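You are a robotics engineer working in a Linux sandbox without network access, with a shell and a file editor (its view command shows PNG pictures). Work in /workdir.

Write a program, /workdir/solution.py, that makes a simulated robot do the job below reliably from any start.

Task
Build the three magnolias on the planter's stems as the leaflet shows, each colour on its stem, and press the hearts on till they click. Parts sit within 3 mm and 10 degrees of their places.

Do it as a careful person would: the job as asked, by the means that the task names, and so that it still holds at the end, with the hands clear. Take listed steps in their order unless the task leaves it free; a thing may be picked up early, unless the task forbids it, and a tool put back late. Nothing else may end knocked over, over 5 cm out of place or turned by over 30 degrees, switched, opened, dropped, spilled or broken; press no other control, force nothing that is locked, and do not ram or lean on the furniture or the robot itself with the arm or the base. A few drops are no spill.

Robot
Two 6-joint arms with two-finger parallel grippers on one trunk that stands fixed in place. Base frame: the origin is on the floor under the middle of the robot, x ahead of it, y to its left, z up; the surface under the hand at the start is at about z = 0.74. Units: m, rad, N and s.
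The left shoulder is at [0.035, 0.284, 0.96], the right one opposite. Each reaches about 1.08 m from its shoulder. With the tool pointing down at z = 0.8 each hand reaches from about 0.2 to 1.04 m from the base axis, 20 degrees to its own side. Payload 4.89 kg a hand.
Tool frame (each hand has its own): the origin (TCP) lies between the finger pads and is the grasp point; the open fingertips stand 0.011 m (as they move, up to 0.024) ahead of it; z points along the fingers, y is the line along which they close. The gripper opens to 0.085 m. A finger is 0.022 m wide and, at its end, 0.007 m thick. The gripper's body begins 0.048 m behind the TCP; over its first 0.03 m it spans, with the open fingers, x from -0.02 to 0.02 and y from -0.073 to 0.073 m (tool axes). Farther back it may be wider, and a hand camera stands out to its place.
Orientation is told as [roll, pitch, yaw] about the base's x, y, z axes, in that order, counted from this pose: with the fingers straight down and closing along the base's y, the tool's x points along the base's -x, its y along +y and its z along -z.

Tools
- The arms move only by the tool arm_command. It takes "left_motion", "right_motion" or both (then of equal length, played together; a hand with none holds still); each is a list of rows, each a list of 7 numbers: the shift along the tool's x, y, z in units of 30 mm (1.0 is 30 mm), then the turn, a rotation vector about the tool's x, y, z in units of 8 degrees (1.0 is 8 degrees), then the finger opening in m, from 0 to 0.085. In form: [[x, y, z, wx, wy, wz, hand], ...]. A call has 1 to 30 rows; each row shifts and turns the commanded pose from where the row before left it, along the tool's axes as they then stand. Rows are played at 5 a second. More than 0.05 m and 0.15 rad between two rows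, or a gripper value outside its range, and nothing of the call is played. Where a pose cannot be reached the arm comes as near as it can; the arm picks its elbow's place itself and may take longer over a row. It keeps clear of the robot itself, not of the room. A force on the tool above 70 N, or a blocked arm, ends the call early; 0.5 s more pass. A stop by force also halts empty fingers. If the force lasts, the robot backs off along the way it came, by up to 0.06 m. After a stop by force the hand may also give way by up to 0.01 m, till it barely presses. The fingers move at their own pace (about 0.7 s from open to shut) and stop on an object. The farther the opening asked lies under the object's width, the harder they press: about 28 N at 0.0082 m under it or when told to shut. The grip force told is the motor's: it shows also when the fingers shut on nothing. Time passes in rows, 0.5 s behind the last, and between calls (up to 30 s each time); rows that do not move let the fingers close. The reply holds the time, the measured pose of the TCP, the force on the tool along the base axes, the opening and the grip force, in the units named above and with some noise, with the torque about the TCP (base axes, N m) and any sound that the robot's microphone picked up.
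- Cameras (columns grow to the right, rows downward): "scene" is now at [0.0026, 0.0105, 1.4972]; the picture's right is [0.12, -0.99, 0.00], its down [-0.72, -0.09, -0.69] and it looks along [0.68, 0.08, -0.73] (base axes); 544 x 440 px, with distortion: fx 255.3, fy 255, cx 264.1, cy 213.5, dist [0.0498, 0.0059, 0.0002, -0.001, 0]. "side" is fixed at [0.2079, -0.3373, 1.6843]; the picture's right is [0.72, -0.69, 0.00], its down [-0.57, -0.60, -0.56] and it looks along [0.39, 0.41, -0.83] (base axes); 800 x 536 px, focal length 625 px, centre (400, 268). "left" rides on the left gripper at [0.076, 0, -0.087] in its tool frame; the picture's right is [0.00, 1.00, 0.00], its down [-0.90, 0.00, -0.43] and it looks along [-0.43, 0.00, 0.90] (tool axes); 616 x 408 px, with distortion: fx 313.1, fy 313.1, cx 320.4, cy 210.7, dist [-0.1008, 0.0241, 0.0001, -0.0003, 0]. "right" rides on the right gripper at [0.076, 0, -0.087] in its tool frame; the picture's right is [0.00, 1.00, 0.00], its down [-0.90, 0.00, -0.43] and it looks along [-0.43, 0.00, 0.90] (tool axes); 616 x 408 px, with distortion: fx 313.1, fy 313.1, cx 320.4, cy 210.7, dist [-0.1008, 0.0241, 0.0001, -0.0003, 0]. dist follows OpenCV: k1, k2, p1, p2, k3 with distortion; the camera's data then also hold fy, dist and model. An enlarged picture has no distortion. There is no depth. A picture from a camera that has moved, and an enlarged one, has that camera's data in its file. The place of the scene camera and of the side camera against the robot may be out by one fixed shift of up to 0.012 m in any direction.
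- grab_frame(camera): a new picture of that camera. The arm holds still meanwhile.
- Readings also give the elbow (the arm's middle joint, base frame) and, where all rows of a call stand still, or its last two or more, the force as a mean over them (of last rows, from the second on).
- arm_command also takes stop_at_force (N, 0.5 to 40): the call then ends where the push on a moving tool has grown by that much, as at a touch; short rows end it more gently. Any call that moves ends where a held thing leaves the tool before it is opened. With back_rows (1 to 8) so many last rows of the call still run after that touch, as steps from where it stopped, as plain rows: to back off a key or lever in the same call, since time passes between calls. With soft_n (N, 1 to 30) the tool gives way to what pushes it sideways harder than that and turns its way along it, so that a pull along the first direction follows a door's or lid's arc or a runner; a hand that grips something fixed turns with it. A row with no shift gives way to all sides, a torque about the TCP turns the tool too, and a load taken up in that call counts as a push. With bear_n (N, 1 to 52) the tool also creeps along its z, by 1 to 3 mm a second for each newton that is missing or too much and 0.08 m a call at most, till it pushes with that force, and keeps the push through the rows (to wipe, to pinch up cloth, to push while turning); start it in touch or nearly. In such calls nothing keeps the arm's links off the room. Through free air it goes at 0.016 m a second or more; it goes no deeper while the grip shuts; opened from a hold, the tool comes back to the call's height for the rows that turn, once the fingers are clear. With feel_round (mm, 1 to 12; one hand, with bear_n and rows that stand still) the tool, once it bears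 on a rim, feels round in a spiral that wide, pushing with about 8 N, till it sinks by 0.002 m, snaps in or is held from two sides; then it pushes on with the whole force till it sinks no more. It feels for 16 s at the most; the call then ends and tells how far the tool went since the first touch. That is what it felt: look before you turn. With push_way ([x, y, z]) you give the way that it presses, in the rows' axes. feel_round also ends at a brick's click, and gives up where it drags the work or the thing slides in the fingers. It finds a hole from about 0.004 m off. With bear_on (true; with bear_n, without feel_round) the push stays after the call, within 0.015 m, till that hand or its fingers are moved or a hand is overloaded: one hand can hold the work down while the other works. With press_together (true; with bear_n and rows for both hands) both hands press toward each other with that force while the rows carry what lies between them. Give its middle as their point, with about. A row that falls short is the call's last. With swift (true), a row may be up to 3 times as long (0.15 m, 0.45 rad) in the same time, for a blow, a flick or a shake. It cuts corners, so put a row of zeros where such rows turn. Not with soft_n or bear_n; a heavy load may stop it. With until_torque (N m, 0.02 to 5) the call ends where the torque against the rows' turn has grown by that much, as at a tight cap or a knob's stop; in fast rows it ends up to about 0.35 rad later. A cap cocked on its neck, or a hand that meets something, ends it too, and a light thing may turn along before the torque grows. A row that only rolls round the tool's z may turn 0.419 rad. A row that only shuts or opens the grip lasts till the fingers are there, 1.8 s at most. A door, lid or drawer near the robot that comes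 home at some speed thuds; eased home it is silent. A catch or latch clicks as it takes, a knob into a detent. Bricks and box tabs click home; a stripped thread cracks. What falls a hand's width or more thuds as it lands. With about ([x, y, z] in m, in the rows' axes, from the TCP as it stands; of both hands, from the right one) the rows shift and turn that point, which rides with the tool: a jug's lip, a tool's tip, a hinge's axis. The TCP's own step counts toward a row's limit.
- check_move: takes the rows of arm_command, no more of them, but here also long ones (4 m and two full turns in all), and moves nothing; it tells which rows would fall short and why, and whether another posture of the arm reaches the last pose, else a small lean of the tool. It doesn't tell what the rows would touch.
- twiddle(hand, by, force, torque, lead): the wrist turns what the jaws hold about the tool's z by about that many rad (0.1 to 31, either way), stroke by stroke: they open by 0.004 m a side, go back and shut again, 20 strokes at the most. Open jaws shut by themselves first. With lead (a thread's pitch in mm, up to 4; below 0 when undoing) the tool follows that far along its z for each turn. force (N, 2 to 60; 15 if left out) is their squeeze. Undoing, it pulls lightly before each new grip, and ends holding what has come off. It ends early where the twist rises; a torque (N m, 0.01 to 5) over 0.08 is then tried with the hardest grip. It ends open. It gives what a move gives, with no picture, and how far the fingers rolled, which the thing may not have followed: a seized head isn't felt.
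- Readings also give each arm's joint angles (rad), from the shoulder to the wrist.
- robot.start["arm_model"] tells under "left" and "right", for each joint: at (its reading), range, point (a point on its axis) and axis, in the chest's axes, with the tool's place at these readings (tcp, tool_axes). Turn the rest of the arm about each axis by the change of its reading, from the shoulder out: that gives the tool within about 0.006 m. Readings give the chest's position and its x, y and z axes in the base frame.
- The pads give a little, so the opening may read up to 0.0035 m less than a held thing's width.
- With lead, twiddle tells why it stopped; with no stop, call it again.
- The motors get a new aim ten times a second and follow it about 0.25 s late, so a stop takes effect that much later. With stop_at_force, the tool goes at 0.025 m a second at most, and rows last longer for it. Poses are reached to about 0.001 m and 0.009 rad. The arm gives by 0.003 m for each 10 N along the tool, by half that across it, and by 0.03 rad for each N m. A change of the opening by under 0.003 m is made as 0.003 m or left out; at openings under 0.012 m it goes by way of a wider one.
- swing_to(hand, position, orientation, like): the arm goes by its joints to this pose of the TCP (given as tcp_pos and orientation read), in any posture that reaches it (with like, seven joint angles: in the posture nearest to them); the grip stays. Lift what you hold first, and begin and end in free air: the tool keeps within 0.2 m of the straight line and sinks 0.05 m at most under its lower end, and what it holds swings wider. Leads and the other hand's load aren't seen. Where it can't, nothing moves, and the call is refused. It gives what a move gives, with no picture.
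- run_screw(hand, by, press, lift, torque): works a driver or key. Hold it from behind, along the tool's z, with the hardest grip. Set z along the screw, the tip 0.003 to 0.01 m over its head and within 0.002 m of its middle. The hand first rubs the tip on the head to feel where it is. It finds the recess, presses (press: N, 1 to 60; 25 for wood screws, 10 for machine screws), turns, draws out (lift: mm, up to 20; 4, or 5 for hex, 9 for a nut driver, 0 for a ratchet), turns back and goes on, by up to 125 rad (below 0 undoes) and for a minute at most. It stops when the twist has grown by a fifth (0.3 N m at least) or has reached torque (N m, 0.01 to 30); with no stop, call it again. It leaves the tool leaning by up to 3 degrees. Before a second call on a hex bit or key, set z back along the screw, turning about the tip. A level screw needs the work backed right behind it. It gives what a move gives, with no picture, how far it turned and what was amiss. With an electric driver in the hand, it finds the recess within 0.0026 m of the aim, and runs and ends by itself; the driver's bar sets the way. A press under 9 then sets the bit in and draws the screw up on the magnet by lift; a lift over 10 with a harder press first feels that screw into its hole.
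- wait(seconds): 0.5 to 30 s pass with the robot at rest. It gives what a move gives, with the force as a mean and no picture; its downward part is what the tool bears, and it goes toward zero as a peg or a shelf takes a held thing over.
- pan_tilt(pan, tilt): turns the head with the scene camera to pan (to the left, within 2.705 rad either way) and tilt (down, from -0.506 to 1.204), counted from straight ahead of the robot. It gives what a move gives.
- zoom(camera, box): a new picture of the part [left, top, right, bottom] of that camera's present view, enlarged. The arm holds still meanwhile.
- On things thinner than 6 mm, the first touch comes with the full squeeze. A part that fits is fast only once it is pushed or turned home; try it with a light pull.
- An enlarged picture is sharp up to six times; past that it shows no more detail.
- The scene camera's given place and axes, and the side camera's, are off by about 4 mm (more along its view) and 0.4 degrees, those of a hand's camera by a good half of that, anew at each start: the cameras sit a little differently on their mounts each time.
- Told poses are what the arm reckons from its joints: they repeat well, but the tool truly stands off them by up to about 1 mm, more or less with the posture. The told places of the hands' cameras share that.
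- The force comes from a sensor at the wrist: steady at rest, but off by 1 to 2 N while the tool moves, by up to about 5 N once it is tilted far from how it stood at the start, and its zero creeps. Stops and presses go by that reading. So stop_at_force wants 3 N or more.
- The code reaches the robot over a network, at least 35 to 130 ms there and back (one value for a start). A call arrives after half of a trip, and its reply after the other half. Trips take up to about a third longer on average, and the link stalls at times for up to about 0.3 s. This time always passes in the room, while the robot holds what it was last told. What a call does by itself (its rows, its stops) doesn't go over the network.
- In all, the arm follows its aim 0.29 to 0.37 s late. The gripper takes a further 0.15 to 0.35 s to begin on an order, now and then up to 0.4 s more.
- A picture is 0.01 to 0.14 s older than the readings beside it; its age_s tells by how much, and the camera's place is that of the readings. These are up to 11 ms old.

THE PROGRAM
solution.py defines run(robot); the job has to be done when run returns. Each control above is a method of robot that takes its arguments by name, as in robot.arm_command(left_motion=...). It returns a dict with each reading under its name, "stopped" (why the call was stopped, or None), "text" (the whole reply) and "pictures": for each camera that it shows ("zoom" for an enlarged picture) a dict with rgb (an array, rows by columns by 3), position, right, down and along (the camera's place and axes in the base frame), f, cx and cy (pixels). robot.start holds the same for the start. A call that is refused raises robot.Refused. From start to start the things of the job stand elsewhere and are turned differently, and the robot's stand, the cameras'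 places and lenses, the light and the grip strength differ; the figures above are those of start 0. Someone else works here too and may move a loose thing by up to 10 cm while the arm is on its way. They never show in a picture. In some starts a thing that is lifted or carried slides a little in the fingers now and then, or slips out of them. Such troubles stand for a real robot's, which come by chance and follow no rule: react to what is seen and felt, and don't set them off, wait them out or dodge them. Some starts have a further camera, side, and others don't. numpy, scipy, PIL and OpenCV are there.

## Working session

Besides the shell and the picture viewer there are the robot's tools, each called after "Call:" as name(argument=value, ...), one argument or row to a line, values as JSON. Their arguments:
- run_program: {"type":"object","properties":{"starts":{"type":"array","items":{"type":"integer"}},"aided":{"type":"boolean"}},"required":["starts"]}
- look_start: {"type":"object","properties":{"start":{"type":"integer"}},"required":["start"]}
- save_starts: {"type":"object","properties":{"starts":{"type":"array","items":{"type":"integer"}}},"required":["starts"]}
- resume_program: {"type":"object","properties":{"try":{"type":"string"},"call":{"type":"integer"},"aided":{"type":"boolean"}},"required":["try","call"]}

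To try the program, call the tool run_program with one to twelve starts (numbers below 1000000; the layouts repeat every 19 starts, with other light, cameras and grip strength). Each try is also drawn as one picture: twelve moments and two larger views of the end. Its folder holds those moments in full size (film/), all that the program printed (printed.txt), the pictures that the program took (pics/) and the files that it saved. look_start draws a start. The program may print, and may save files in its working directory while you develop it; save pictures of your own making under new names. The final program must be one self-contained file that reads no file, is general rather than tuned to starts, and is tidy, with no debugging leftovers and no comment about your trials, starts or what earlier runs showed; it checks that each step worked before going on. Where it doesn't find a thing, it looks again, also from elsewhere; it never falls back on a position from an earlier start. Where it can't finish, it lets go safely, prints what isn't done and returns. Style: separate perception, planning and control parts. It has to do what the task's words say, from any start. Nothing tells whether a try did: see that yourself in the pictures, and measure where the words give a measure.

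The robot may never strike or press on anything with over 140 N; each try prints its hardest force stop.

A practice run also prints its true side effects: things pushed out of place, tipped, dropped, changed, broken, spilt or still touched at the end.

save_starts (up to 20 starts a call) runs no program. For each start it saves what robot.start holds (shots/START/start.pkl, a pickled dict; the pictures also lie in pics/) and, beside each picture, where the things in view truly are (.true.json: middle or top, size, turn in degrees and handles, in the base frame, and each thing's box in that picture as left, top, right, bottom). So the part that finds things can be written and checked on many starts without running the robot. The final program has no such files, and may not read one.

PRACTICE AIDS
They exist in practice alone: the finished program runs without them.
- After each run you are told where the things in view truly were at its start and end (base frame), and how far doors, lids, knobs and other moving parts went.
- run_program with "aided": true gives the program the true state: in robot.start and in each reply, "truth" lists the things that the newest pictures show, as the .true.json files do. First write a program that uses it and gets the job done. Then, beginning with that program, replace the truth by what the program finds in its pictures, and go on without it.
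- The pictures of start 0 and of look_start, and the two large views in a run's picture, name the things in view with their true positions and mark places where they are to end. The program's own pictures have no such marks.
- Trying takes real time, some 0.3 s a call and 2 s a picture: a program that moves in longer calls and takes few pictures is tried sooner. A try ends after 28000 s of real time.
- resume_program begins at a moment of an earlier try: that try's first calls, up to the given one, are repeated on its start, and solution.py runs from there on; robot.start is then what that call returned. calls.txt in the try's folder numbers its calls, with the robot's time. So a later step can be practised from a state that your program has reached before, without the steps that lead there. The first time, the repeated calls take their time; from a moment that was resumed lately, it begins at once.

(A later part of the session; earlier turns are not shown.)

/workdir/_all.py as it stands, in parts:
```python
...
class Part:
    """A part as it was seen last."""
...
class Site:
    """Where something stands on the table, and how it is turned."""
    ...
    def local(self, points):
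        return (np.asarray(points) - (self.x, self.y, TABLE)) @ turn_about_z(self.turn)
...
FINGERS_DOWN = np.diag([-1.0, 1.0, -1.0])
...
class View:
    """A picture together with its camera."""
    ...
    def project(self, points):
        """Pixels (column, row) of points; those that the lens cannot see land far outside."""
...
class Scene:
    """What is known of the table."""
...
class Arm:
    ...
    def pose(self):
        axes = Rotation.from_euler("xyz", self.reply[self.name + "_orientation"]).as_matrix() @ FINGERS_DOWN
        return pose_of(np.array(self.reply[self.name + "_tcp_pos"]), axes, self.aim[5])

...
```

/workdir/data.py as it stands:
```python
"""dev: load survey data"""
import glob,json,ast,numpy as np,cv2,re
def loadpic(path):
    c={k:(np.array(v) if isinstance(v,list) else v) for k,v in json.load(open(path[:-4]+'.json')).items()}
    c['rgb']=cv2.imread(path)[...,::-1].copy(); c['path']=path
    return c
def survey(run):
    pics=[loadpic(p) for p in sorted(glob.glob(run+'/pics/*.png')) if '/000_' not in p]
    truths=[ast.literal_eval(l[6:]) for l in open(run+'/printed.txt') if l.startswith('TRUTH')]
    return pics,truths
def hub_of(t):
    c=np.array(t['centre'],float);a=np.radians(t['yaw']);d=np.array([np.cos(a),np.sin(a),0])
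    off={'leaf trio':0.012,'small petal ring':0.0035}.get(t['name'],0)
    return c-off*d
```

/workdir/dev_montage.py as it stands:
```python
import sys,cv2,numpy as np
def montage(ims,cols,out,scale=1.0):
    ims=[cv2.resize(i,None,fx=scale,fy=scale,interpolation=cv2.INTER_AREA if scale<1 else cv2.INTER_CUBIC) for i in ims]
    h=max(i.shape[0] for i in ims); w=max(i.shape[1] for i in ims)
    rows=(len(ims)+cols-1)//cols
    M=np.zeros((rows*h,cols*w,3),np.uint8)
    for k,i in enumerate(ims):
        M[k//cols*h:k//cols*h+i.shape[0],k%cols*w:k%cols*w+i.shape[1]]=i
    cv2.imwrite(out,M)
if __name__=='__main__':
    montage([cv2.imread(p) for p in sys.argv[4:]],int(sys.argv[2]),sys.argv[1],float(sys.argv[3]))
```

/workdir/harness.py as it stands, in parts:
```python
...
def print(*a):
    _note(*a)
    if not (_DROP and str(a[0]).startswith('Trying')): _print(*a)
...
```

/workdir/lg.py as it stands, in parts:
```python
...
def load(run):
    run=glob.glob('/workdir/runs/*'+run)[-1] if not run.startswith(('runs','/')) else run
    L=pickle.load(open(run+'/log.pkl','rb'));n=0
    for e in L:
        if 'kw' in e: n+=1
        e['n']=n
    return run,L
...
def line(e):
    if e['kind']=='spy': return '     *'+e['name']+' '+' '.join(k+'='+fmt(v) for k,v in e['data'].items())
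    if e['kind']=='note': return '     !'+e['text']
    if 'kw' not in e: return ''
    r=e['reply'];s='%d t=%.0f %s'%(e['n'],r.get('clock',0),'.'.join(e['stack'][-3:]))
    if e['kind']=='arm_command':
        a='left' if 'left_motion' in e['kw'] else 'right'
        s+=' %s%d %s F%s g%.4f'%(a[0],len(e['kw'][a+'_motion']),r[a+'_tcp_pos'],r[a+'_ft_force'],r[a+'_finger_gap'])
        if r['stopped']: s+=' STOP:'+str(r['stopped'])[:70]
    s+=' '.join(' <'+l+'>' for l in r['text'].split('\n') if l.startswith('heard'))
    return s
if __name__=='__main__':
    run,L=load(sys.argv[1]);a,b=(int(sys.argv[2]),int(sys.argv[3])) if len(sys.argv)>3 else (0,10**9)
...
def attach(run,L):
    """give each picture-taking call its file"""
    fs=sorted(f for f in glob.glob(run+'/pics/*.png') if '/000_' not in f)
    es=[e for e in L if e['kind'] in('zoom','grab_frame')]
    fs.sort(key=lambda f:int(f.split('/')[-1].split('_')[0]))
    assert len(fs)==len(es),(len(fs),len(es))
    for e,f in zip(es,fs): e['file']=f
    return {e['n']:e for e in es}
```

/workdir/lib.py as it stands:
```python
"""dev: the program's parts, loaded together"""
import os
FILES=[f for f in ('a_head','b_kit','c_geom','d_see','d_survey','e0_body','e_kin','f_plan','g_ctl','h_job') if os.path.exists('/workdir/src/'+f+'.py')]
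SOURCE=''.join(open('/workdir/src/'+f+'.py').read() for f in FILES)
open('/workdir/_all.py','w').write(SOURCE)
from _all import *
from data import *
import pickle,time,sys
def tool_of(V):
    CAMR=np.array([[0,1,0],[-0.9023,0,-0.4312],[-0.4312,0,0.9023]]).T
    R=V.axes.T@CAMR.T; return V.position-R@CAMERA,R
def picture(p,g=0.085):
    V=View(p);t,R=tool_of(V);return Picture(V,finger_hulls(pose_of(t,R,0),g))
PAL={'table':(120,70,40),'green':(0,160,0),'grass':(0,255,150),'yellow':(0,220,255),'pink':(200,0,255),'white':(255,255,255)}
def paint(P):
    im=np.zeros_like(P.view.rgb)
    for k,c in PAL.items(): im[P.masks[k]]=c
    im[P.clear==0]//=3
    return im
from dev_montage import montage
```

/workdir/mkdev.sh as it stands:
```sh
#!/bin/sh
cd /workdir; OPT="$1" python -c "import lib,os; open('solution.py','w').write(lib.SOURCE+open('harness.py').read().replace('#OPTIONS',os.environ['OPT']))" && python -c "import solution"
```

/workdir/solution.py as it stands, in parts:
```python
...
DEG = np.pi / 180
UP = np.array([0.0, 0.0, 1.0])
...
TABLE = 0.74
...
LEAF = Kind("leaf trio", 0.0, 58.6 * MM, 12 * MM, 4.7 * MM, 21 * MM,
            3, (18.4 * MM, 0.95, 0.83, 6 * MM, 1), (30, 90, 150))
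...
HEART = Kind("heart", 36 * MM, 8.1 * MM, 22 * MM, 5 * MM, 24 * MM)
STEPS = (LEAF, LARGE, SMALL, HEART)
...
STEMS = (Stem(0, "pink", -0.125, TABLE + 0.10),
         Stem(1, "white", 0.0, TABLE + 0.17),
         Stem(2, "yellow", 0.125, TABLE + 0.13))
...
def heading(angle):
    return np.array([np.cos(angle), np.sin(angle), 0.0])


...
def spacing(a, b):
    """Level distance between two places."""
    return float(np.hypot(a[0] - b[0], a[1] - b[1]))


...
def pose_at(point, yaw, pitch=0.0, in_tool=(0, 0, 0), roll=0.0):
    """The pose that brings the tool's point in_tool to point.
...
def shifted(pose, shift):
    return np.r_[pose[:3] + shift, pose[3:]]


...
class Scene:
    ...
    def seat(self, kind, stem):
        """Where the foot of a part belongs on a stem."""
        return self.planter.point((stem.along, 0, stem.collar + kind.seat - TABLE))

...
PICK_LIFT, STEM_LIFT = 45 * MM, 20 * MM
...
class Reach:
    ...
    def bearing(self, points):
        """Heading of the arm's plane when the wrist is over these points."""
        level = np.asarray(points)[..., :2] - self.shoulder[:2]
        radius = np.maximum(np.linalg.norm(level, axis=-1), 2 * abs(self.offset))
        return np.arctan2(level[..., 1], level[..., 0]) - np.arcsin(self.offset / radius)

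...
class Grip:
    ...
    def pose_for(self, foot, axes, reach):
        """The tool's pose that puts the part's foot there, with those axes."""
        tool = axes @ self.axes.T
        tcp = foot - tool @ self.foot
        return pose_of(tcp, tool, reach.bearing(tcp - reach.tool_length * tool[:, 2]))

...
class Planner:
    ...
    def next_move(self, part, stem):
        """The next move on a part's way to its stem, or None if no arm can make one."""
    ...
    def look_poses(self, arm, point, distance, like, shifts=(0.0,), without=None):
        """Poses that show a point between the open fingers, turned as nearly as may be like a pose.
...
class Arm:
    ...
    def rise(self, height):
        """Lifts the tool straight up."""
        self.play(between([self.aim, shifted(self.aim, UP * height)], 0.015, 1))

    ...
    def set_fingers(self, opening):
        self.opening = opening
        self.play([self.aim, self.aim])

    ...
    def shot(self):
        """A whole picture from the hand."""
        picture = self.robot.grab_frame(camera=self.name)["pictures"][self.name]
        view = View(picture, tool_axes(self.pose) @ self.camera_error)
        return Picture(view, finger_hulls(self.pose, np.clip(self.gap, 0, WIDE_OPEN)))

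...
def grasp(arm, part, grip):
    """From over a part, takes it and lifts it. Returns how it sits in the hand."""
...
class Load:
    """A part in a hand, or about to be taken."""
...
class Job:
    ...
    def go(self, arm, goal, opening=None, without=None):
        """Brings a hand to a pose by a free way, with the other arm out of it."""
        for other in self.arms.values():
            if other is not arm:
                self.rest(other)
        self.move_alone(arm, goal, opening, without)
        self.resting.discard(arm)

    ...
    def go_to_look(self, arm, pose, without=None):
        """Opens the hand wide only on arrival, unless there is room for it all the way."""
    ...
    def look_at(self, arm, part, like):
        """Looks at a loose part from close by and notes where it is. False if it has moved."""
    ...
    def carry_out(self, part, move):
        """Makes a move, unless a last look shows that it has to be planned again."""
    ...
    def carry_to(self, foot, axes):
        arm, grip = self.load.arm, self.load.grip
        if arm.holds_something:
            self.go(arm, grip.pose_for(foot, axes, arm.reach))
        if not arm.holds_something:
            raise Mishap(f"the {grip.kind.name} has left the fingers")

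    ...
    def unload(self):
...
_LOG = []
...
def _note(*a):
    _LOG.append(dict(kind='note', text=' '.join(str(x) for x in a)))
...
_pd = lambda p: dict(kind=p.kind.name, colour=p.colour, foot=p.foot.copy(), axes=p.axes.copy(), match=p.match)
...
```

View /workdir/v/a.png

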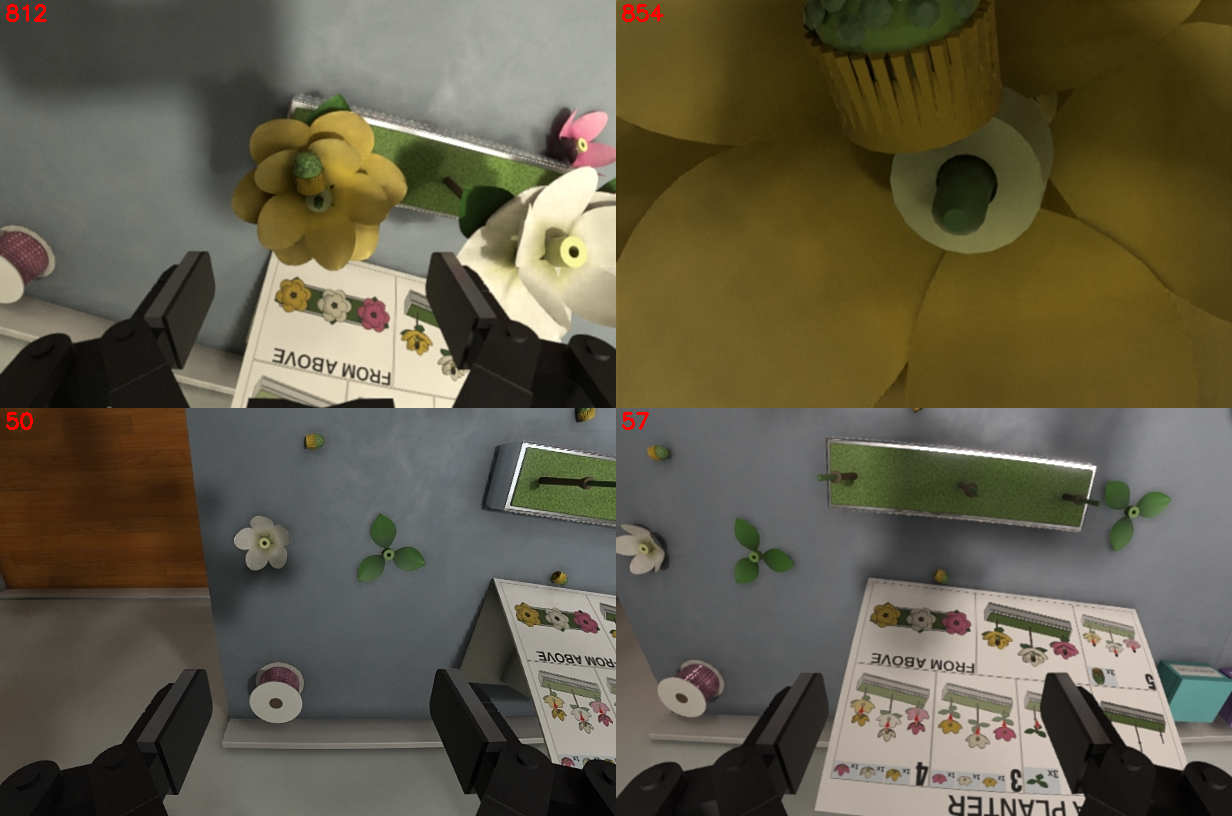

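```bash
cd /workdir && cp -r src src_v2 && cat > collect.py <<'E'

# data collection: drop parts over the planter and photograph them
def _views(job, near):
    point = np.r_[near[:2], TABLE + 0.07]
    arm = min(job.arms.values(), key=lambda arm: spacing(arm.reach.shoulder, point))
    for turn in (-80, -30, 30, 80):
        poses = job.planner.look_poses(arm.name, point, 0.19, pose_at(point, arm.reach.bearing(point) + turn * DEG))
        if poses is not None:
            job.go_to_look(arm, poses[0]); arm.shot()
    return arm
_build = Job.build
def _collect(job, kind, stem):
    rng = job.arms['left'].robot._rng
    if not hasattr(job, 'level'): job.level = {s: rng.choice(4, p=[.25, .2, .25, .3]) for s in STEMS}
    if STEPS.index(kind) < job.level[stem]: return _build(job, kind, stem)
    if kind is HEART and job.level[stem] < 3 and rng.random() < 0.5: return True
    try:
        for _ in range(4):
            part = min((p for p in job.scene.parts if p.kind is kind and not getattr(p, 'lost', 0) and (kind in (LEAF, HEART) or p.colour == stem.colour)), key=lambda p: spacing(p.foot, job.scene.seat(kind, stem)))
            move = job.planner.next_move(part, stem)
            if move.stem is None:
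                job.carry_out(part, move); continue
            arm, grip = job.arms[move.arm], move.grip
            if not job.look_at(arm, part, grip.pose_for(part.foot, part.axes, arm.reach)): continue
            job.go(arm, shifted(grip.pose_for(part.foot, part.axes, arm.reach), UP * PICK_LIFT), grip.opening, part)
            job.load = Load(arm, part, grip); job.load.grip = grasp(arm, part, grip)
            T = arm.reply['truth']; idx = 1 + int(np.argmin([spacing(t['centre'], part.foot) for t in T[1:13]]))
            off = heading(job.scene.planter.turn + rng.uniform(-np.pi, np.pi)); off[0] = -abs(off[0])
            off *= rng.uniform(0.012, 0.035 if kind is HEART else 0.085)
            tip = np.r_[job.scene.seat(kind, stem)[:2], stem.top + STEM_LIFT] + off
            job.carry_to(tip, move.axes)
            arm.set_fingers(0.03); job.load = None; job.scene.parts.remove(part); arm.rise(0.02)
            _LOG.append(dict(kind='spy', name='lost', data=dict(kind=kind.name, colour=part.colour, near=tip, idx=idx, arm=arm.name,
                planter=astuple(job.scene.planter), leaflet=astuple(job.scene.leaflet), built=[(k.name, s.index) for k, s in job.scene.built], parts=[_pd(q) for q in job.scene.parts], errors={n: a.camera_error for n, a in job.arms.items()})))
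            t = _views(job, tip).reply['truth'][idx]
            part.foot = np.array(t['centre']) - UP * kind.height / 2; part.lost = True; job.scene.parts.append(part)
            break
    except (Mishap, AttributeError, ValueError) as e:
        _note('skip', repr(e))
        if job.load: job.unload()
    return True
Job.build = _collect
Job.clear_round_planter = lambda s: None
E
./mkdev.sh && cat collect.py >> solution.py && python -c "import solution"
```

```text
(no output)
```

Call:
run_program(
  starts=[60,61,62,63,64,65,66],
  aided=true,
)

```text
start 60: the program ran to its end; ended at 384 s after 232 calls; force stops 0; side effects: none; picture: runs/015_start60/film.png
truly, at the start (base frame, m): mirrored planter middle [0.69, 0.2, 0.847], turned -90.0 degrees; leaf trio middle [0.526, 0.587, 0.746], turned -105.0 degrees; large petal ring middle [0.548, -0.164, 0.751], turned -170.0 degrees; small petal ring middle [0.469, 0.17, 0.754], turned 60.0 degrees; leaf trio middle [0.764, -0.076, 0.746], turned -15.0 degrees; large petal ring middle [0.511, 0.44, 0.751], turned -21.0 degrees; small petal ring middle [0.712, -0.247, 0.754], turned 154.0 degrees; leaf trio middle [0.676, 0.459, 0.746], turned -23.0 degrees; large petal ring middle [0.704, 0.61, 0.751], turned -23.0 degrees; small petal ring middle [0.573, -0.027, 0.754], turned -119.0 degrees; flower heart middle [0.611, 0.161, 0.748], turned 133.0 degrees; flower heart middle [0.776, 0.301, 0.748], turned -49.0 degrees; flower heart middle [0.536, 0.315, 0.748], turned -133.0 degrees; magnolia leaflet middle [0.911, 0.269, 0.873], turned -90.0 degrees
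truly, at the end (base frame, m): mirrored planter middle [0.69, 0.2, 0.847], turned -90.0 degrees; leaf trio middle [0.678, 0.075, 0.876], turned 179.0 degrees; large petal ring middle [0.69, 0.325, 0.864], turned -89.0 degrees; small petal ring middle [0.692, 0.363, 0.877], turned 15.0 degrees; leaf trio middle [0.702, 0.199, 0.916], turned 0.0 degrees; large petal ring middle [0.69, 0.199, 0.933], turned -20.0 degrees; small petal ring middle [0.687, 0.2, 0.948], turned 166.0 degrees; leaf trio middle [0.696, 0.314, 0.846], turned -60.0 degrees; large petal ring middle [0.602, 0.066, 0.751], turned -150.0 degrees; small petal ring middle [0.573, -0.027, 0.754], turned -119.0 degrees; flower heart middle [0.501, 0.151, 0.751], turned -139.0 degrees; flower heart middle [0.776, 0.301, 0.748], turned -49.0 degrees; flower heart middle [0.536, 0.315, 0.748], turned -133.0 degrees
Not done: large petal ring of the yellow flower, small petal ring of the pink flower, small petal ring of the yellow flower, heart of the pink flower, heart of the white flower, heart of the yellow flower.

start 61: the program ran to its end; ended at 419 s after 236 calls; force stops 0; side effects: none; picture: runs/015_start61/film.png
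truly, at the start (base frame, m): mirrored planter middle [0.754, 0.206, 0.847], turned -87.0 degrees; leaf trio middle [0.577, 0.57, 0.746], turned -91.0 degrees; large petal ring middle [0.514, -0.23, 0.751], turned 133.0 degrees; small petal ring middle [0.533, 0.258, 0.754], turned -27.0 degrees; leaf trio middle [0.779, -0.109, 0.746], turned -38.0 degrees; large petal ring middle [0.627, 0.446, 0.751], turned 83.0 degrees; small petal ring middle [0.719, -0.251, 0.754], turned -153.0 degrees; leaf trio middle [0.756, 0.494, 0.746], turned -14.0 degrees; large petal ring middle [0.75, 0.691, 0.751], turned -111.0 degrees; small petal ring middle [0.597, -0.034, 0.754], turned -140.0 degrees; flower heart middle [0.609, 0.048, 0.748], turned 71.0 degrees; flower heart middle [0.639, 0.277, 0.748], turned 24.0 degrees; flower heart middle [0.595, 0.106, 0.748], turned 18.0 degrees; magnolia leaflet middle [0.949, 0.268, 0.873], turned -93.0 degrees
truly, at the end (base frame, m): mirrored planter middle [0.754, 0.206, 0.847], turned -87.0 degrees; leaf trio middle [0.577, 0.57, 0.746], turned -91.0 degrees; large petal ring middle [0.733, 0.291, 0.843], turned 137.0 degrees; small petal ring middle [0.715, 0.27, 0.823], turned -61.0 degrees; leaf trio middle [0.749, 0.25, 0.803], turned 8.0 degrees; large petal ring middle [0.694, 0.14, 0.776], turned 51.0 degrees; small petal ring middle [0.763, 0.165, 0.809], turned -142.0 degrees; leaf trio middle [0.754, 0.322, 0.846], turned -52.0 degrees; large petal ring middle [0.75, 0.691, 0.751], turned -111.0 degrees; small petal ring middle [0.597, -0.034, 0.754], turned -140.0 degrees; flower heart middle [0.609, 0.048, 0.748], turned 71.0 degrees; flower heart middle [0.741, 0.311, 0.844], turned -131.0 degrees; flower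 heart middle [0.78, 0.202, 0.803], turned 62.0 degrees
Not done: leaf trio of the white flower, leaf trio of the yellow flower, large petal ring of the pink flower, large petal ring of the white flower, large petal ring of the yellow flower, small petal ring of the pink flower, small petal ring of the white flower, small petal ring of the yellow flower, heart of the pink flower, heart of the white flower, heart of the yellow flower.

start 62: the program ran to its end; ended at 540 s after 321 calls; force stops 0; side effects: none; picture: runs/015_start62/film.png
truly, at the start (base frame, m): mirrored planter middle [0.905, 0.265, 0.847], turned -82.0 degrees; leaf trio middle [0.667, 0.615, 0.746], turned -71.0 degrees; large petal ring middle [0.814, -0.184, 0.751], turned 89.0 degrees; small petal ring middle [0.654, 0.299, 0.754], turned 135.0 degrees; leaf trio middle [0.898, -0.003, 0.746], turned -38.0 degrees; large petal ring middle [0.725, 0.419, 0.751], turned -1.0 degrees; small petal ring middle [0.639, -0.13, 0.754], turned -28.0 degrees; leaf trio middle [0.899, 0.507, 0.746], turned -17.0 degrees; large petal ring middle [0.834, 0.666, 0.751], turned 170.0 degrees; small petal ring middle [0.773, 0.152, 0.754], turned -176.0 degrees; flower heart middle [0.668, 0.11, 0.748], turned 60.0 degrees; flower heart middle [0.661, 0.043, 0.748], turned -46.0 degrees; flower heart middle [0.724, 0.025, 0.748], turned 47.0 degrees
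truly, at the end (base frame, m): mirrored planter middle [0.905, 0.265, 0.847], turned -82.0 degrees; leaf trio middle [0.91, 0.139, 0.876], turned -172.0 degrees; large petal ring middle [0.889, 0.388, 0.863], turned 160.0 degrees; small petal ring middle [0.888, 0.391, 0.879], turned 92.0 degrees; leaf trio middle [0.918, 0.267, 0.916], turned 9.0 degrees; large petal ring middle [0.905, 0.264, 0.933], turned -13.0 degrees; small petal ring middle [0.907, 0.266, 0.948], turned 29.0 degrees; leaf trio middle [0.897, 0.379, 0.846], turned -52.0 degrees; large petal ring middle [0.8, 0.096, 0.752], turned 122.0 degrees; small petal ring middle [0.767, 0.148, 0.758], turned 159.0 degrees; flower heart middle [0.88, 0.373, 0.882], turned 140.0 degrees; flower heart middle [0.707, 0.135, 0.751], turned 120.0 degrees; flower heart middle [0.723, -0.019, 0.748], turned 49.0 degrees
Trying again: the pin of the white flower's stem was not made out.
Not done: large petal ring of the yellow flower, small petal ring of the yellow flower, heart of the pink flower, heart of the white flower, heart of the yellow flower.

start 63: the program ran to its end; ended at 513 s after 310 calls; force stops 0; side effects: none; picture: runs/015_start63/film.png
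truly, at the start (base frame, m): mirrored planter middle [0.738, 0.059, 0.847], turned -90.0 degrees; leaf trio middle [0.533, 0.453, 0.746], turned -101.0 degrees; large petal ring middle [0.534, -0.391, 0.751], turned 86.0 degrees; small petal ring middle [0.553, 0.067, 0.754], turned -177.0 degrees; leaf trio middle [0.715, -0.185, 0.746], turned -44.0 degrees; large petal ring middle [0.609, 0.285, 0.751], turned -28.0 degrees; small petal ring middle [0.559, -0.2, 0.754], turned -146.0 degrees; leaf trio middle [0.769, 0.285, 0.746], turned 0.0 degrees; large petal ring middle [0.837, 0.446, 0.751], turned -140.0 degrees; small petal ring middle [0.507, -0.039, 0.754], turned -81.0 degrees; flower heart middle [0.64, 0.161, 0.748], turned -17.0 degrees; flower heart middle [0.539, 0.179, 0.748], turned -27.0 degrees; flower heart middle [0.828, 0.07, 0.748], turned 89.0 degrees
truly, at the end (base frame, m): mirrored planter middle [0.738, 0.059, 0.847], turned -90.0 degrees; leaf trio middle [0.727, -0.066, 0.876], turned -179.0 degrees; large petal ring middle [0.738, 0.184, 0.863], turned 154.0 degrees; small petal ring middle [0.676, 0.267, 0.754], turned -94.0 degrees; leaf trio middle [0.75, 0.059, 0.916], turned 2.0 degrees; large petal ring middle [0.738, 0.059, 0.933], turned -19.0 degrees; small petal ring middle [0.737, 0.058, 0.948], turned -123.0 degrees; leaf trio middle [0.743, 0.195, 0.846], turned 61.0 degrees; large petal ring middle [0.738, -0.066, 0.894], turned 169.0 degrees; small petal ring middle [0.712, -0.067, 0.912], turned -102.0 degrees; flower heart middle [0.64, 0.161, 0.748], turned -17.0 degrees; flower heart middle [0.539, 0.179, 0.748], turned -27.0 degrees; flower heart middle [0.828, 0.07, 0.748], turned 89.0 degrees; drip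 dish middle [0.55, 0.75, 0.746], turned -90.0 degrees; push-on candle cup middle [0.64, 0.725, 0.757], turned -90.0 degrees
Trying again: the large petal ring has left the fingers.
Not done: small petal ring of the pink flower, small petal ring of the yellow flower, heart of the pink flower, heart of the white flower, heart of the yellow flower.

start 64: the program ran to its end; ended at 277 s after 159 calls; force stops 0; side effects: magnolia inner on the floor; magnolia leaves on the floor; picture: runs/015_start64/film.png
truly, at the start (base frame, m): mirrored planter middle [0.584, 0.077, 0.847], turned -6.0 degrees; leaf trio middle [0.529, 0.51, 0.746], turned -80.0 degrees; large petal ring middle [0.497, -0.327, 0.751], turned -2.0 degrees; small petal ring middle [0.565, 0.215, 0.754], turned 31.0 degrees; leaf trio middle [0.698, -0.187, 0.746], turned -63.0 degrees; large petal ring middle [0.54, 0.347, 0.751], turned -16.0 degrees; small petal ring middle [0.809, -0.309, 0.754], turned -88.0 degrees; leaf trio middle [0.756, 0.303, 0.746], turned -5.0 degrees; large petal ring middle [0.675, 0.494, 0.751], turned -23.0 degrees; small petal ring middle [0.524, -0.148, 0.754], turned 104.0 degrees; flower heart middle [0.431, -0.054, 0.748], turned -150.0 degrees; flower heart middle [0.622, -0.012, 0.748], turned -45.0 degrees; flower heart middle [0.482, -0.219, 0.748], turned 175.0 degrees; magnolia leaflet middle [0.93, 0.137, 0.873], turned -92.0 degrees
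truly, at the end (base frame, m): mirrored planter middle [0.584, 0.077, 0.847], turned -6.0 degrees; leaf trio middle [0.529, 0.51, 0.746], turned -80.0 degrees; large petal ring middle [0.446, 0.008, 0.761], turned 129.0 degrees; small petal ring middle [0.272, 0.045, 0.014], turned -86.0 degrees; leaf trio middle [0.326, 0.142, 0.006], turned -147.0 degrees; large petal ring middle [0.54, 0.347, 0.751], turned -16.0 degrees; small petal ring middle [0.809, -0.309, 0.754], turned -88.0 degrees; leaf trio middle [0.639, -0.017, 0.746], turned 99.0 degrees; large petal ring middle [0.691, 0.158, 0.751], turned -45.0 degrees; small petal ring middle [0.725, 0.121, 0.777], turned 154.0 degrees; flower heart middle [0.481, -0.109, 0.751], turned -27.0 degrees; flower heart middle [0.618, -0.021, 0.748], turned -124.0 degrees; flower heart middle [0.482, -0.219, 0.748], turned 175.0 degrees; push-on candle cup middle [0.59, 0.775, 0.757], turned -90.0 degrees; taper candle middle [0.715, 0.748, 0.798], turned -90.0 degrees
Not done: leaf trio of the pink flower, leaf trio of the white flower, leaf trio of the yellow flower, large petal ring of the pink flower, large petal ring of the white flower, large petal ring of the yellow flower, small petal ring of the pink flower, small petal ring of the white flower, small petal ring of the yellow flower, heart of the pink flower, heart of the white flower, heart of the yellow flower.

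start 65: the program ran to its end; ended at 461 s after 255 calls; force stops 0; side effects: none; picture: runs/015_start65/film.png
truly, at the start (base frame, m): mirrored planter middle [0.761, 0.041, 0.847], turned -90.0 degrees; leaf trio middle [0.614, 0.419, 0.746], turned -81.0 degrees; large petal ring middle [0.644, -0.379, 0.751], turned 6.0 degrees; small petal ring middle [0.605, -0.024, 0.754], turned -30.0 degrees; leaf trio middle [0.658, -0.234, 0.746], turned -63.0 degrees; large petal ring middle [0.627, 0.212, 0.751], turned -163.0 degrees; small petal ring middle [0.842, -0.396, 0.754], turned -175.0 degrees; leaf trio middle [0.786, 0.316, 0.746], turned -6.0 degrees; large petal ring middle [0.807, 0.489, 0.751], turned 131.0 degrees; small petal ring middle [0.498, -0.034, 0.754], turned -97.0 degrees; flower heart middle [0.498, 0.105, 0.748], turned -172.0 degrees; flower heart middle [0.585, 0.333, 0.748], turned 53.0 degrees; flower heart middle [0.841, -0.016, 0.748], turned -60.0 degrees
truly, at the end (base frame, m): mirrored planter middle [0.761, 0.041, 0.847], turned -90.0 degrees; leaf trio middle [0.643, -0.088, 0.746], turned 35.0 degrees; large petal ring middle [0.683, 0.18, 0.766], turned 104.0 degrees; small petal ring middle [0.672, 0.136, 0.768], turned -62.0 degrees; leaf trio middle [0.694, 0.044, 0.772], turned 3.0 degrees; large petal ring middle [0.669, 0.068, 0.773], turned -124.0 degrees; small petal ring middle [0.594, -0.015, 0.754], turned -93.0 degrees; leaf trio middle [0.76, 0.155, 0.846], turned -97.0 degrees; large petal ring middle [0.706, -0.098, 0.785], turned 98.0 degrees; small petal ring middle [0.757, -0.15, 0.759], turned -112.0 degrees; flower heart middle [0.506, 0.026, 0.748], turned 96.0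 degrees; flower heart middle [0.585, 0.333, 0.748], turned 53.0 degrees; flower heart middle [0.634, -0.024, 0.748], turned 139.0 degrees; drip dish middle [0.55, 0.75, 0.746], turned -90.0 degrees; push-on candle cup middle [0.64, 0.725, 0.757], turned -90.0 degrees
Not done: leaf trio of the white flower, leaf trio of the yellow flower, large petal ring of the pink flower, large petal ring of the white flower, large petal ring of the yellow flower, small petal ring of the pink flower, small petal ring of the white flower, small petal ring of the yellow flower, heart of the pink flower, heart of the white flower, heart of the yellow flower.

start 66: the program ran to its end; ended at 452 s after 256 calls; force stops 0; side effects: none; picture: runs/015_start66/film.png
truly, at the start (base frame, m): mirrored planter middle [0.797, 0.204, 0.847], turned -90.0 degrees; leaf trio middle [0.632, 0.453, 0.746], turned -123.0 degrees; large petal ring middle [0.659, -0.169, 0.751], turned 175.0 degrees; small petal ring middle [0.558, 0.107, 0.754], turned 176.0 degrees; leaf trio middle [0.89, -0.09, 0.746], turned -67.0 degrees; large petal ring middle [0.634, 0.293, 0.751], turned 142.0 degrees; small petal ring middle [0.81, -0.248, 0.754], turned 153.0 degrees; leaf trio middle [0.829, 0.465, 0.746], turned -12.0 degrees; large petal ring middle [0.846, 0.691, 0.751], turned -144.0 degrees; small petal ring middle [0.687, -0.023, 0.754], turned -132.0 degrees; flower heart middle [0.889, 0.139, 0.748], turned 78.0 degrees; flower heart middle [0.867, 0.22, 0.748], turned 123.0 degrees; flower heart middle [0.553, 0.021, 0.748], turned -120.0 degrees; magnolia leaflet middle [1.034, 0.304, 0.873], turned -94.0 degrees
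truly, at the end (base frame, m): mirrored planter middle [0.797, 0.204, 0.847], turned -90.0 degrees; leaf trio middle [0.791, 0.194, 0.916], turned -120.0 degrees; large petal ring middle [0.724, 0.323, 0.769], turned -99.0 degrees; small petal ring middle [0.699, 0.374, 0.761], turned -164.0 degrees; leaf trio middle [0.802, 0.069, 0.876], turned -60.0 degrees; large petal ring middle [0.797, 0.204, 0.933], turned 160.0 degrees; small petal ring middle [0.663, 0.228, 0.754], turned -22.0 degrees; leaf trio middle [0.799, 0.317, 0.846], turned -86.0 degrees; large petal ring middle [0.796, 0.08, 0.893], turned 168.0 degrees; small petal ring middle [0.776, 0.013, 0.761], turned -134.0 degrees; flower heart middle [0.889, 0.139, 0.748], turned 78.0 degrees; flower heart middle [0.867, 0.22, 0.748], turned 123.0 degrees; flower heart middle [0.553, 0.021, 0.748], turned -120.0 degrees
Not done: large petal ring of the pink flower, small petal ring of the pink flower, small petal ring of the white flower, small petal ring of the yellow flower, heart of the pink flower, heart of the white flower, heart of the yellow flower.
```

```bash
cd /workdir && cat > cases.py <<'E'
"""dev: the collected stray cases"""
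from lib import *
from lg import load,attach
import glob
KIND={k.name:k for k in STEPS}
def cases(pats=('015*',)):
  for run in sorted(sum((glob.glob('/workdir/runs/'+a) for a in pats),[])):
    run,L=load(run);P=attach(run,L)
    for i,e in enumerate(L):
        if e.get('name')!='lost': continue
        d=e['data'];pics=[]
        for x in L[i+1:]:
            if x['kind']=='arm_command': last=x;arm='left' if 'left_motion' in x['kw'] else 'right'
            if 'stack' in x and '_views' not in x['stack']: break
            if x['kind']=='grab_frame':
                R=Rotation.from_euler('xyz',last['reply'][arm+'_orientation']).as_matrix()@FINGERS_DOWN
                p=loadpic(x['file']);p['position']=p['position']+R@d['errors'][arm];pics.append(p);T=x['reply']['truth']
        if not pics: continue
        scene=Scene(Site(*d['planter']),Site(*d['leaflet']),[Part(KIND[q['kind']],q['colour'],q['foot'],q['axes']) for q in d['parts']],{(KIND[k],STEMS[s]) for k,s in d['built']})
        yield dict(run=run[-7:],n=e['n'],kind=KIND[d['kind']],colour=d['colour'],near=d['near'],truth=T[d['idx']],T=T,pics=pics,scene=scene)
if __name__=='__main__':
    ims=[]
    for k,c in enumerate(cases()):
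        t=c['truth'];print(k,c['run'],c['n'],c['kind'].name[:5],c['colour'],len(c['pics']),c['scene'].planter.local(t['centre']).round(3),t['tilt'])
        p=c['pics'][min(1,len(c['pics'])-1)];px=View(p).project(np.array(t['centre']))
        im=cv2.getRectSubPix(np.ascontiguousarray(p['rgb'][...,::-1]),(200,200),tuple(map(float,np.clip(px,0,600))))
        ims.append(cv2.putText(im,'%d t%d'%(k,t['tilt']),(3,16),0,0.6,(0,0,255),2))
    montage(ims,8,'v/a.png',1.0)
E
python cases.py
```

```text
0 start60 153 large yellow 4 [ 0.134 -0.088  0.011] 2
1 start60 171 small pink 4 [-0.163  0.003  0.137] 24
2 start61 64 leaf  green 4 [-0.042 -0.002  0.061] 0
3 start61 82 large pink 4 [-0.087 -0.018  0.107] 74
4 start61 100 large white 4 [ 0.063 -0.06   0.038] 60
5 start61 120 small pink 4 [-0.07  -0.033  0.088] 71
6 start61 138 small white 4 [0.042 0.006 0.069] 0
7 start61 183 heart heart 4 [-0.104 -0.008  0.104] 46
8 start61 227 heart heart 4 [0.006 0.025 0.063] 122
9 start62 199 large yellow 4 [ 0.154 -0.127  0.012] 178
10 start62 275 heart heart 4 [-0.11  -0.012  0.142] 35
11 start63 239 small pink 4 [-0.208 -0.06   0.014] 179
12 start63 290 small yellow 4 [ 0.127 -0.026  0.172] 37
13 start64 44 leaf  green 4 [-0.263  0.037 -0.734] 180
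14 start64 62 leaf  green 4 [ 0.066 -0.087  0.006] 0
15 start64 81 large pink 4 [-0.134 -0.067  0.032] 45
16 start64 100 large yellow 4 [0.101 0.074 0.026] 37
17 start64 118 small pink 4 [-0.306 -0.065 -0.726] 0
18 start64 137 small yellow 4 [0.136 0.06  0.037] 90
19 start65 64 leaf  green 4 [-0.003 -0.065  0.032] 42
20 start65 82 leaf  green 4 [ 0.129 -0.114  0.006] 180
21 start65 101 large pink 4 [-0.138 -0.062  0.036] 55
22 start65 120 large white 4 [-0.025 -0.09   0.035] 145
23 start65 138 large yellow 4 [ 0.14  -0.055  0.046] 67
24 start65 158 small pink 4 [-0.092 -0.086  0.03 ] 41
25 start65 177 small white 4 [ 0.057 -0.167  0.014] 0
26 start65 197 small yellow 4 [ 0.192 -0.005  0.019] 28
27 start65 244 heart heart 4 [ 0.066 -0.127  0.008] 90
28 start66 130 large pink 4 [-0.118 -0.059  0.039] 61
29 start66 192 small pink 4 [-0.165 -0.098  0.023] 45
30 start66 227 small white 4 [-0.021 -0.134  0.014] 0
31 start66 247 small yellow 4 [ 0.193 -0.019  0.021] 28
```

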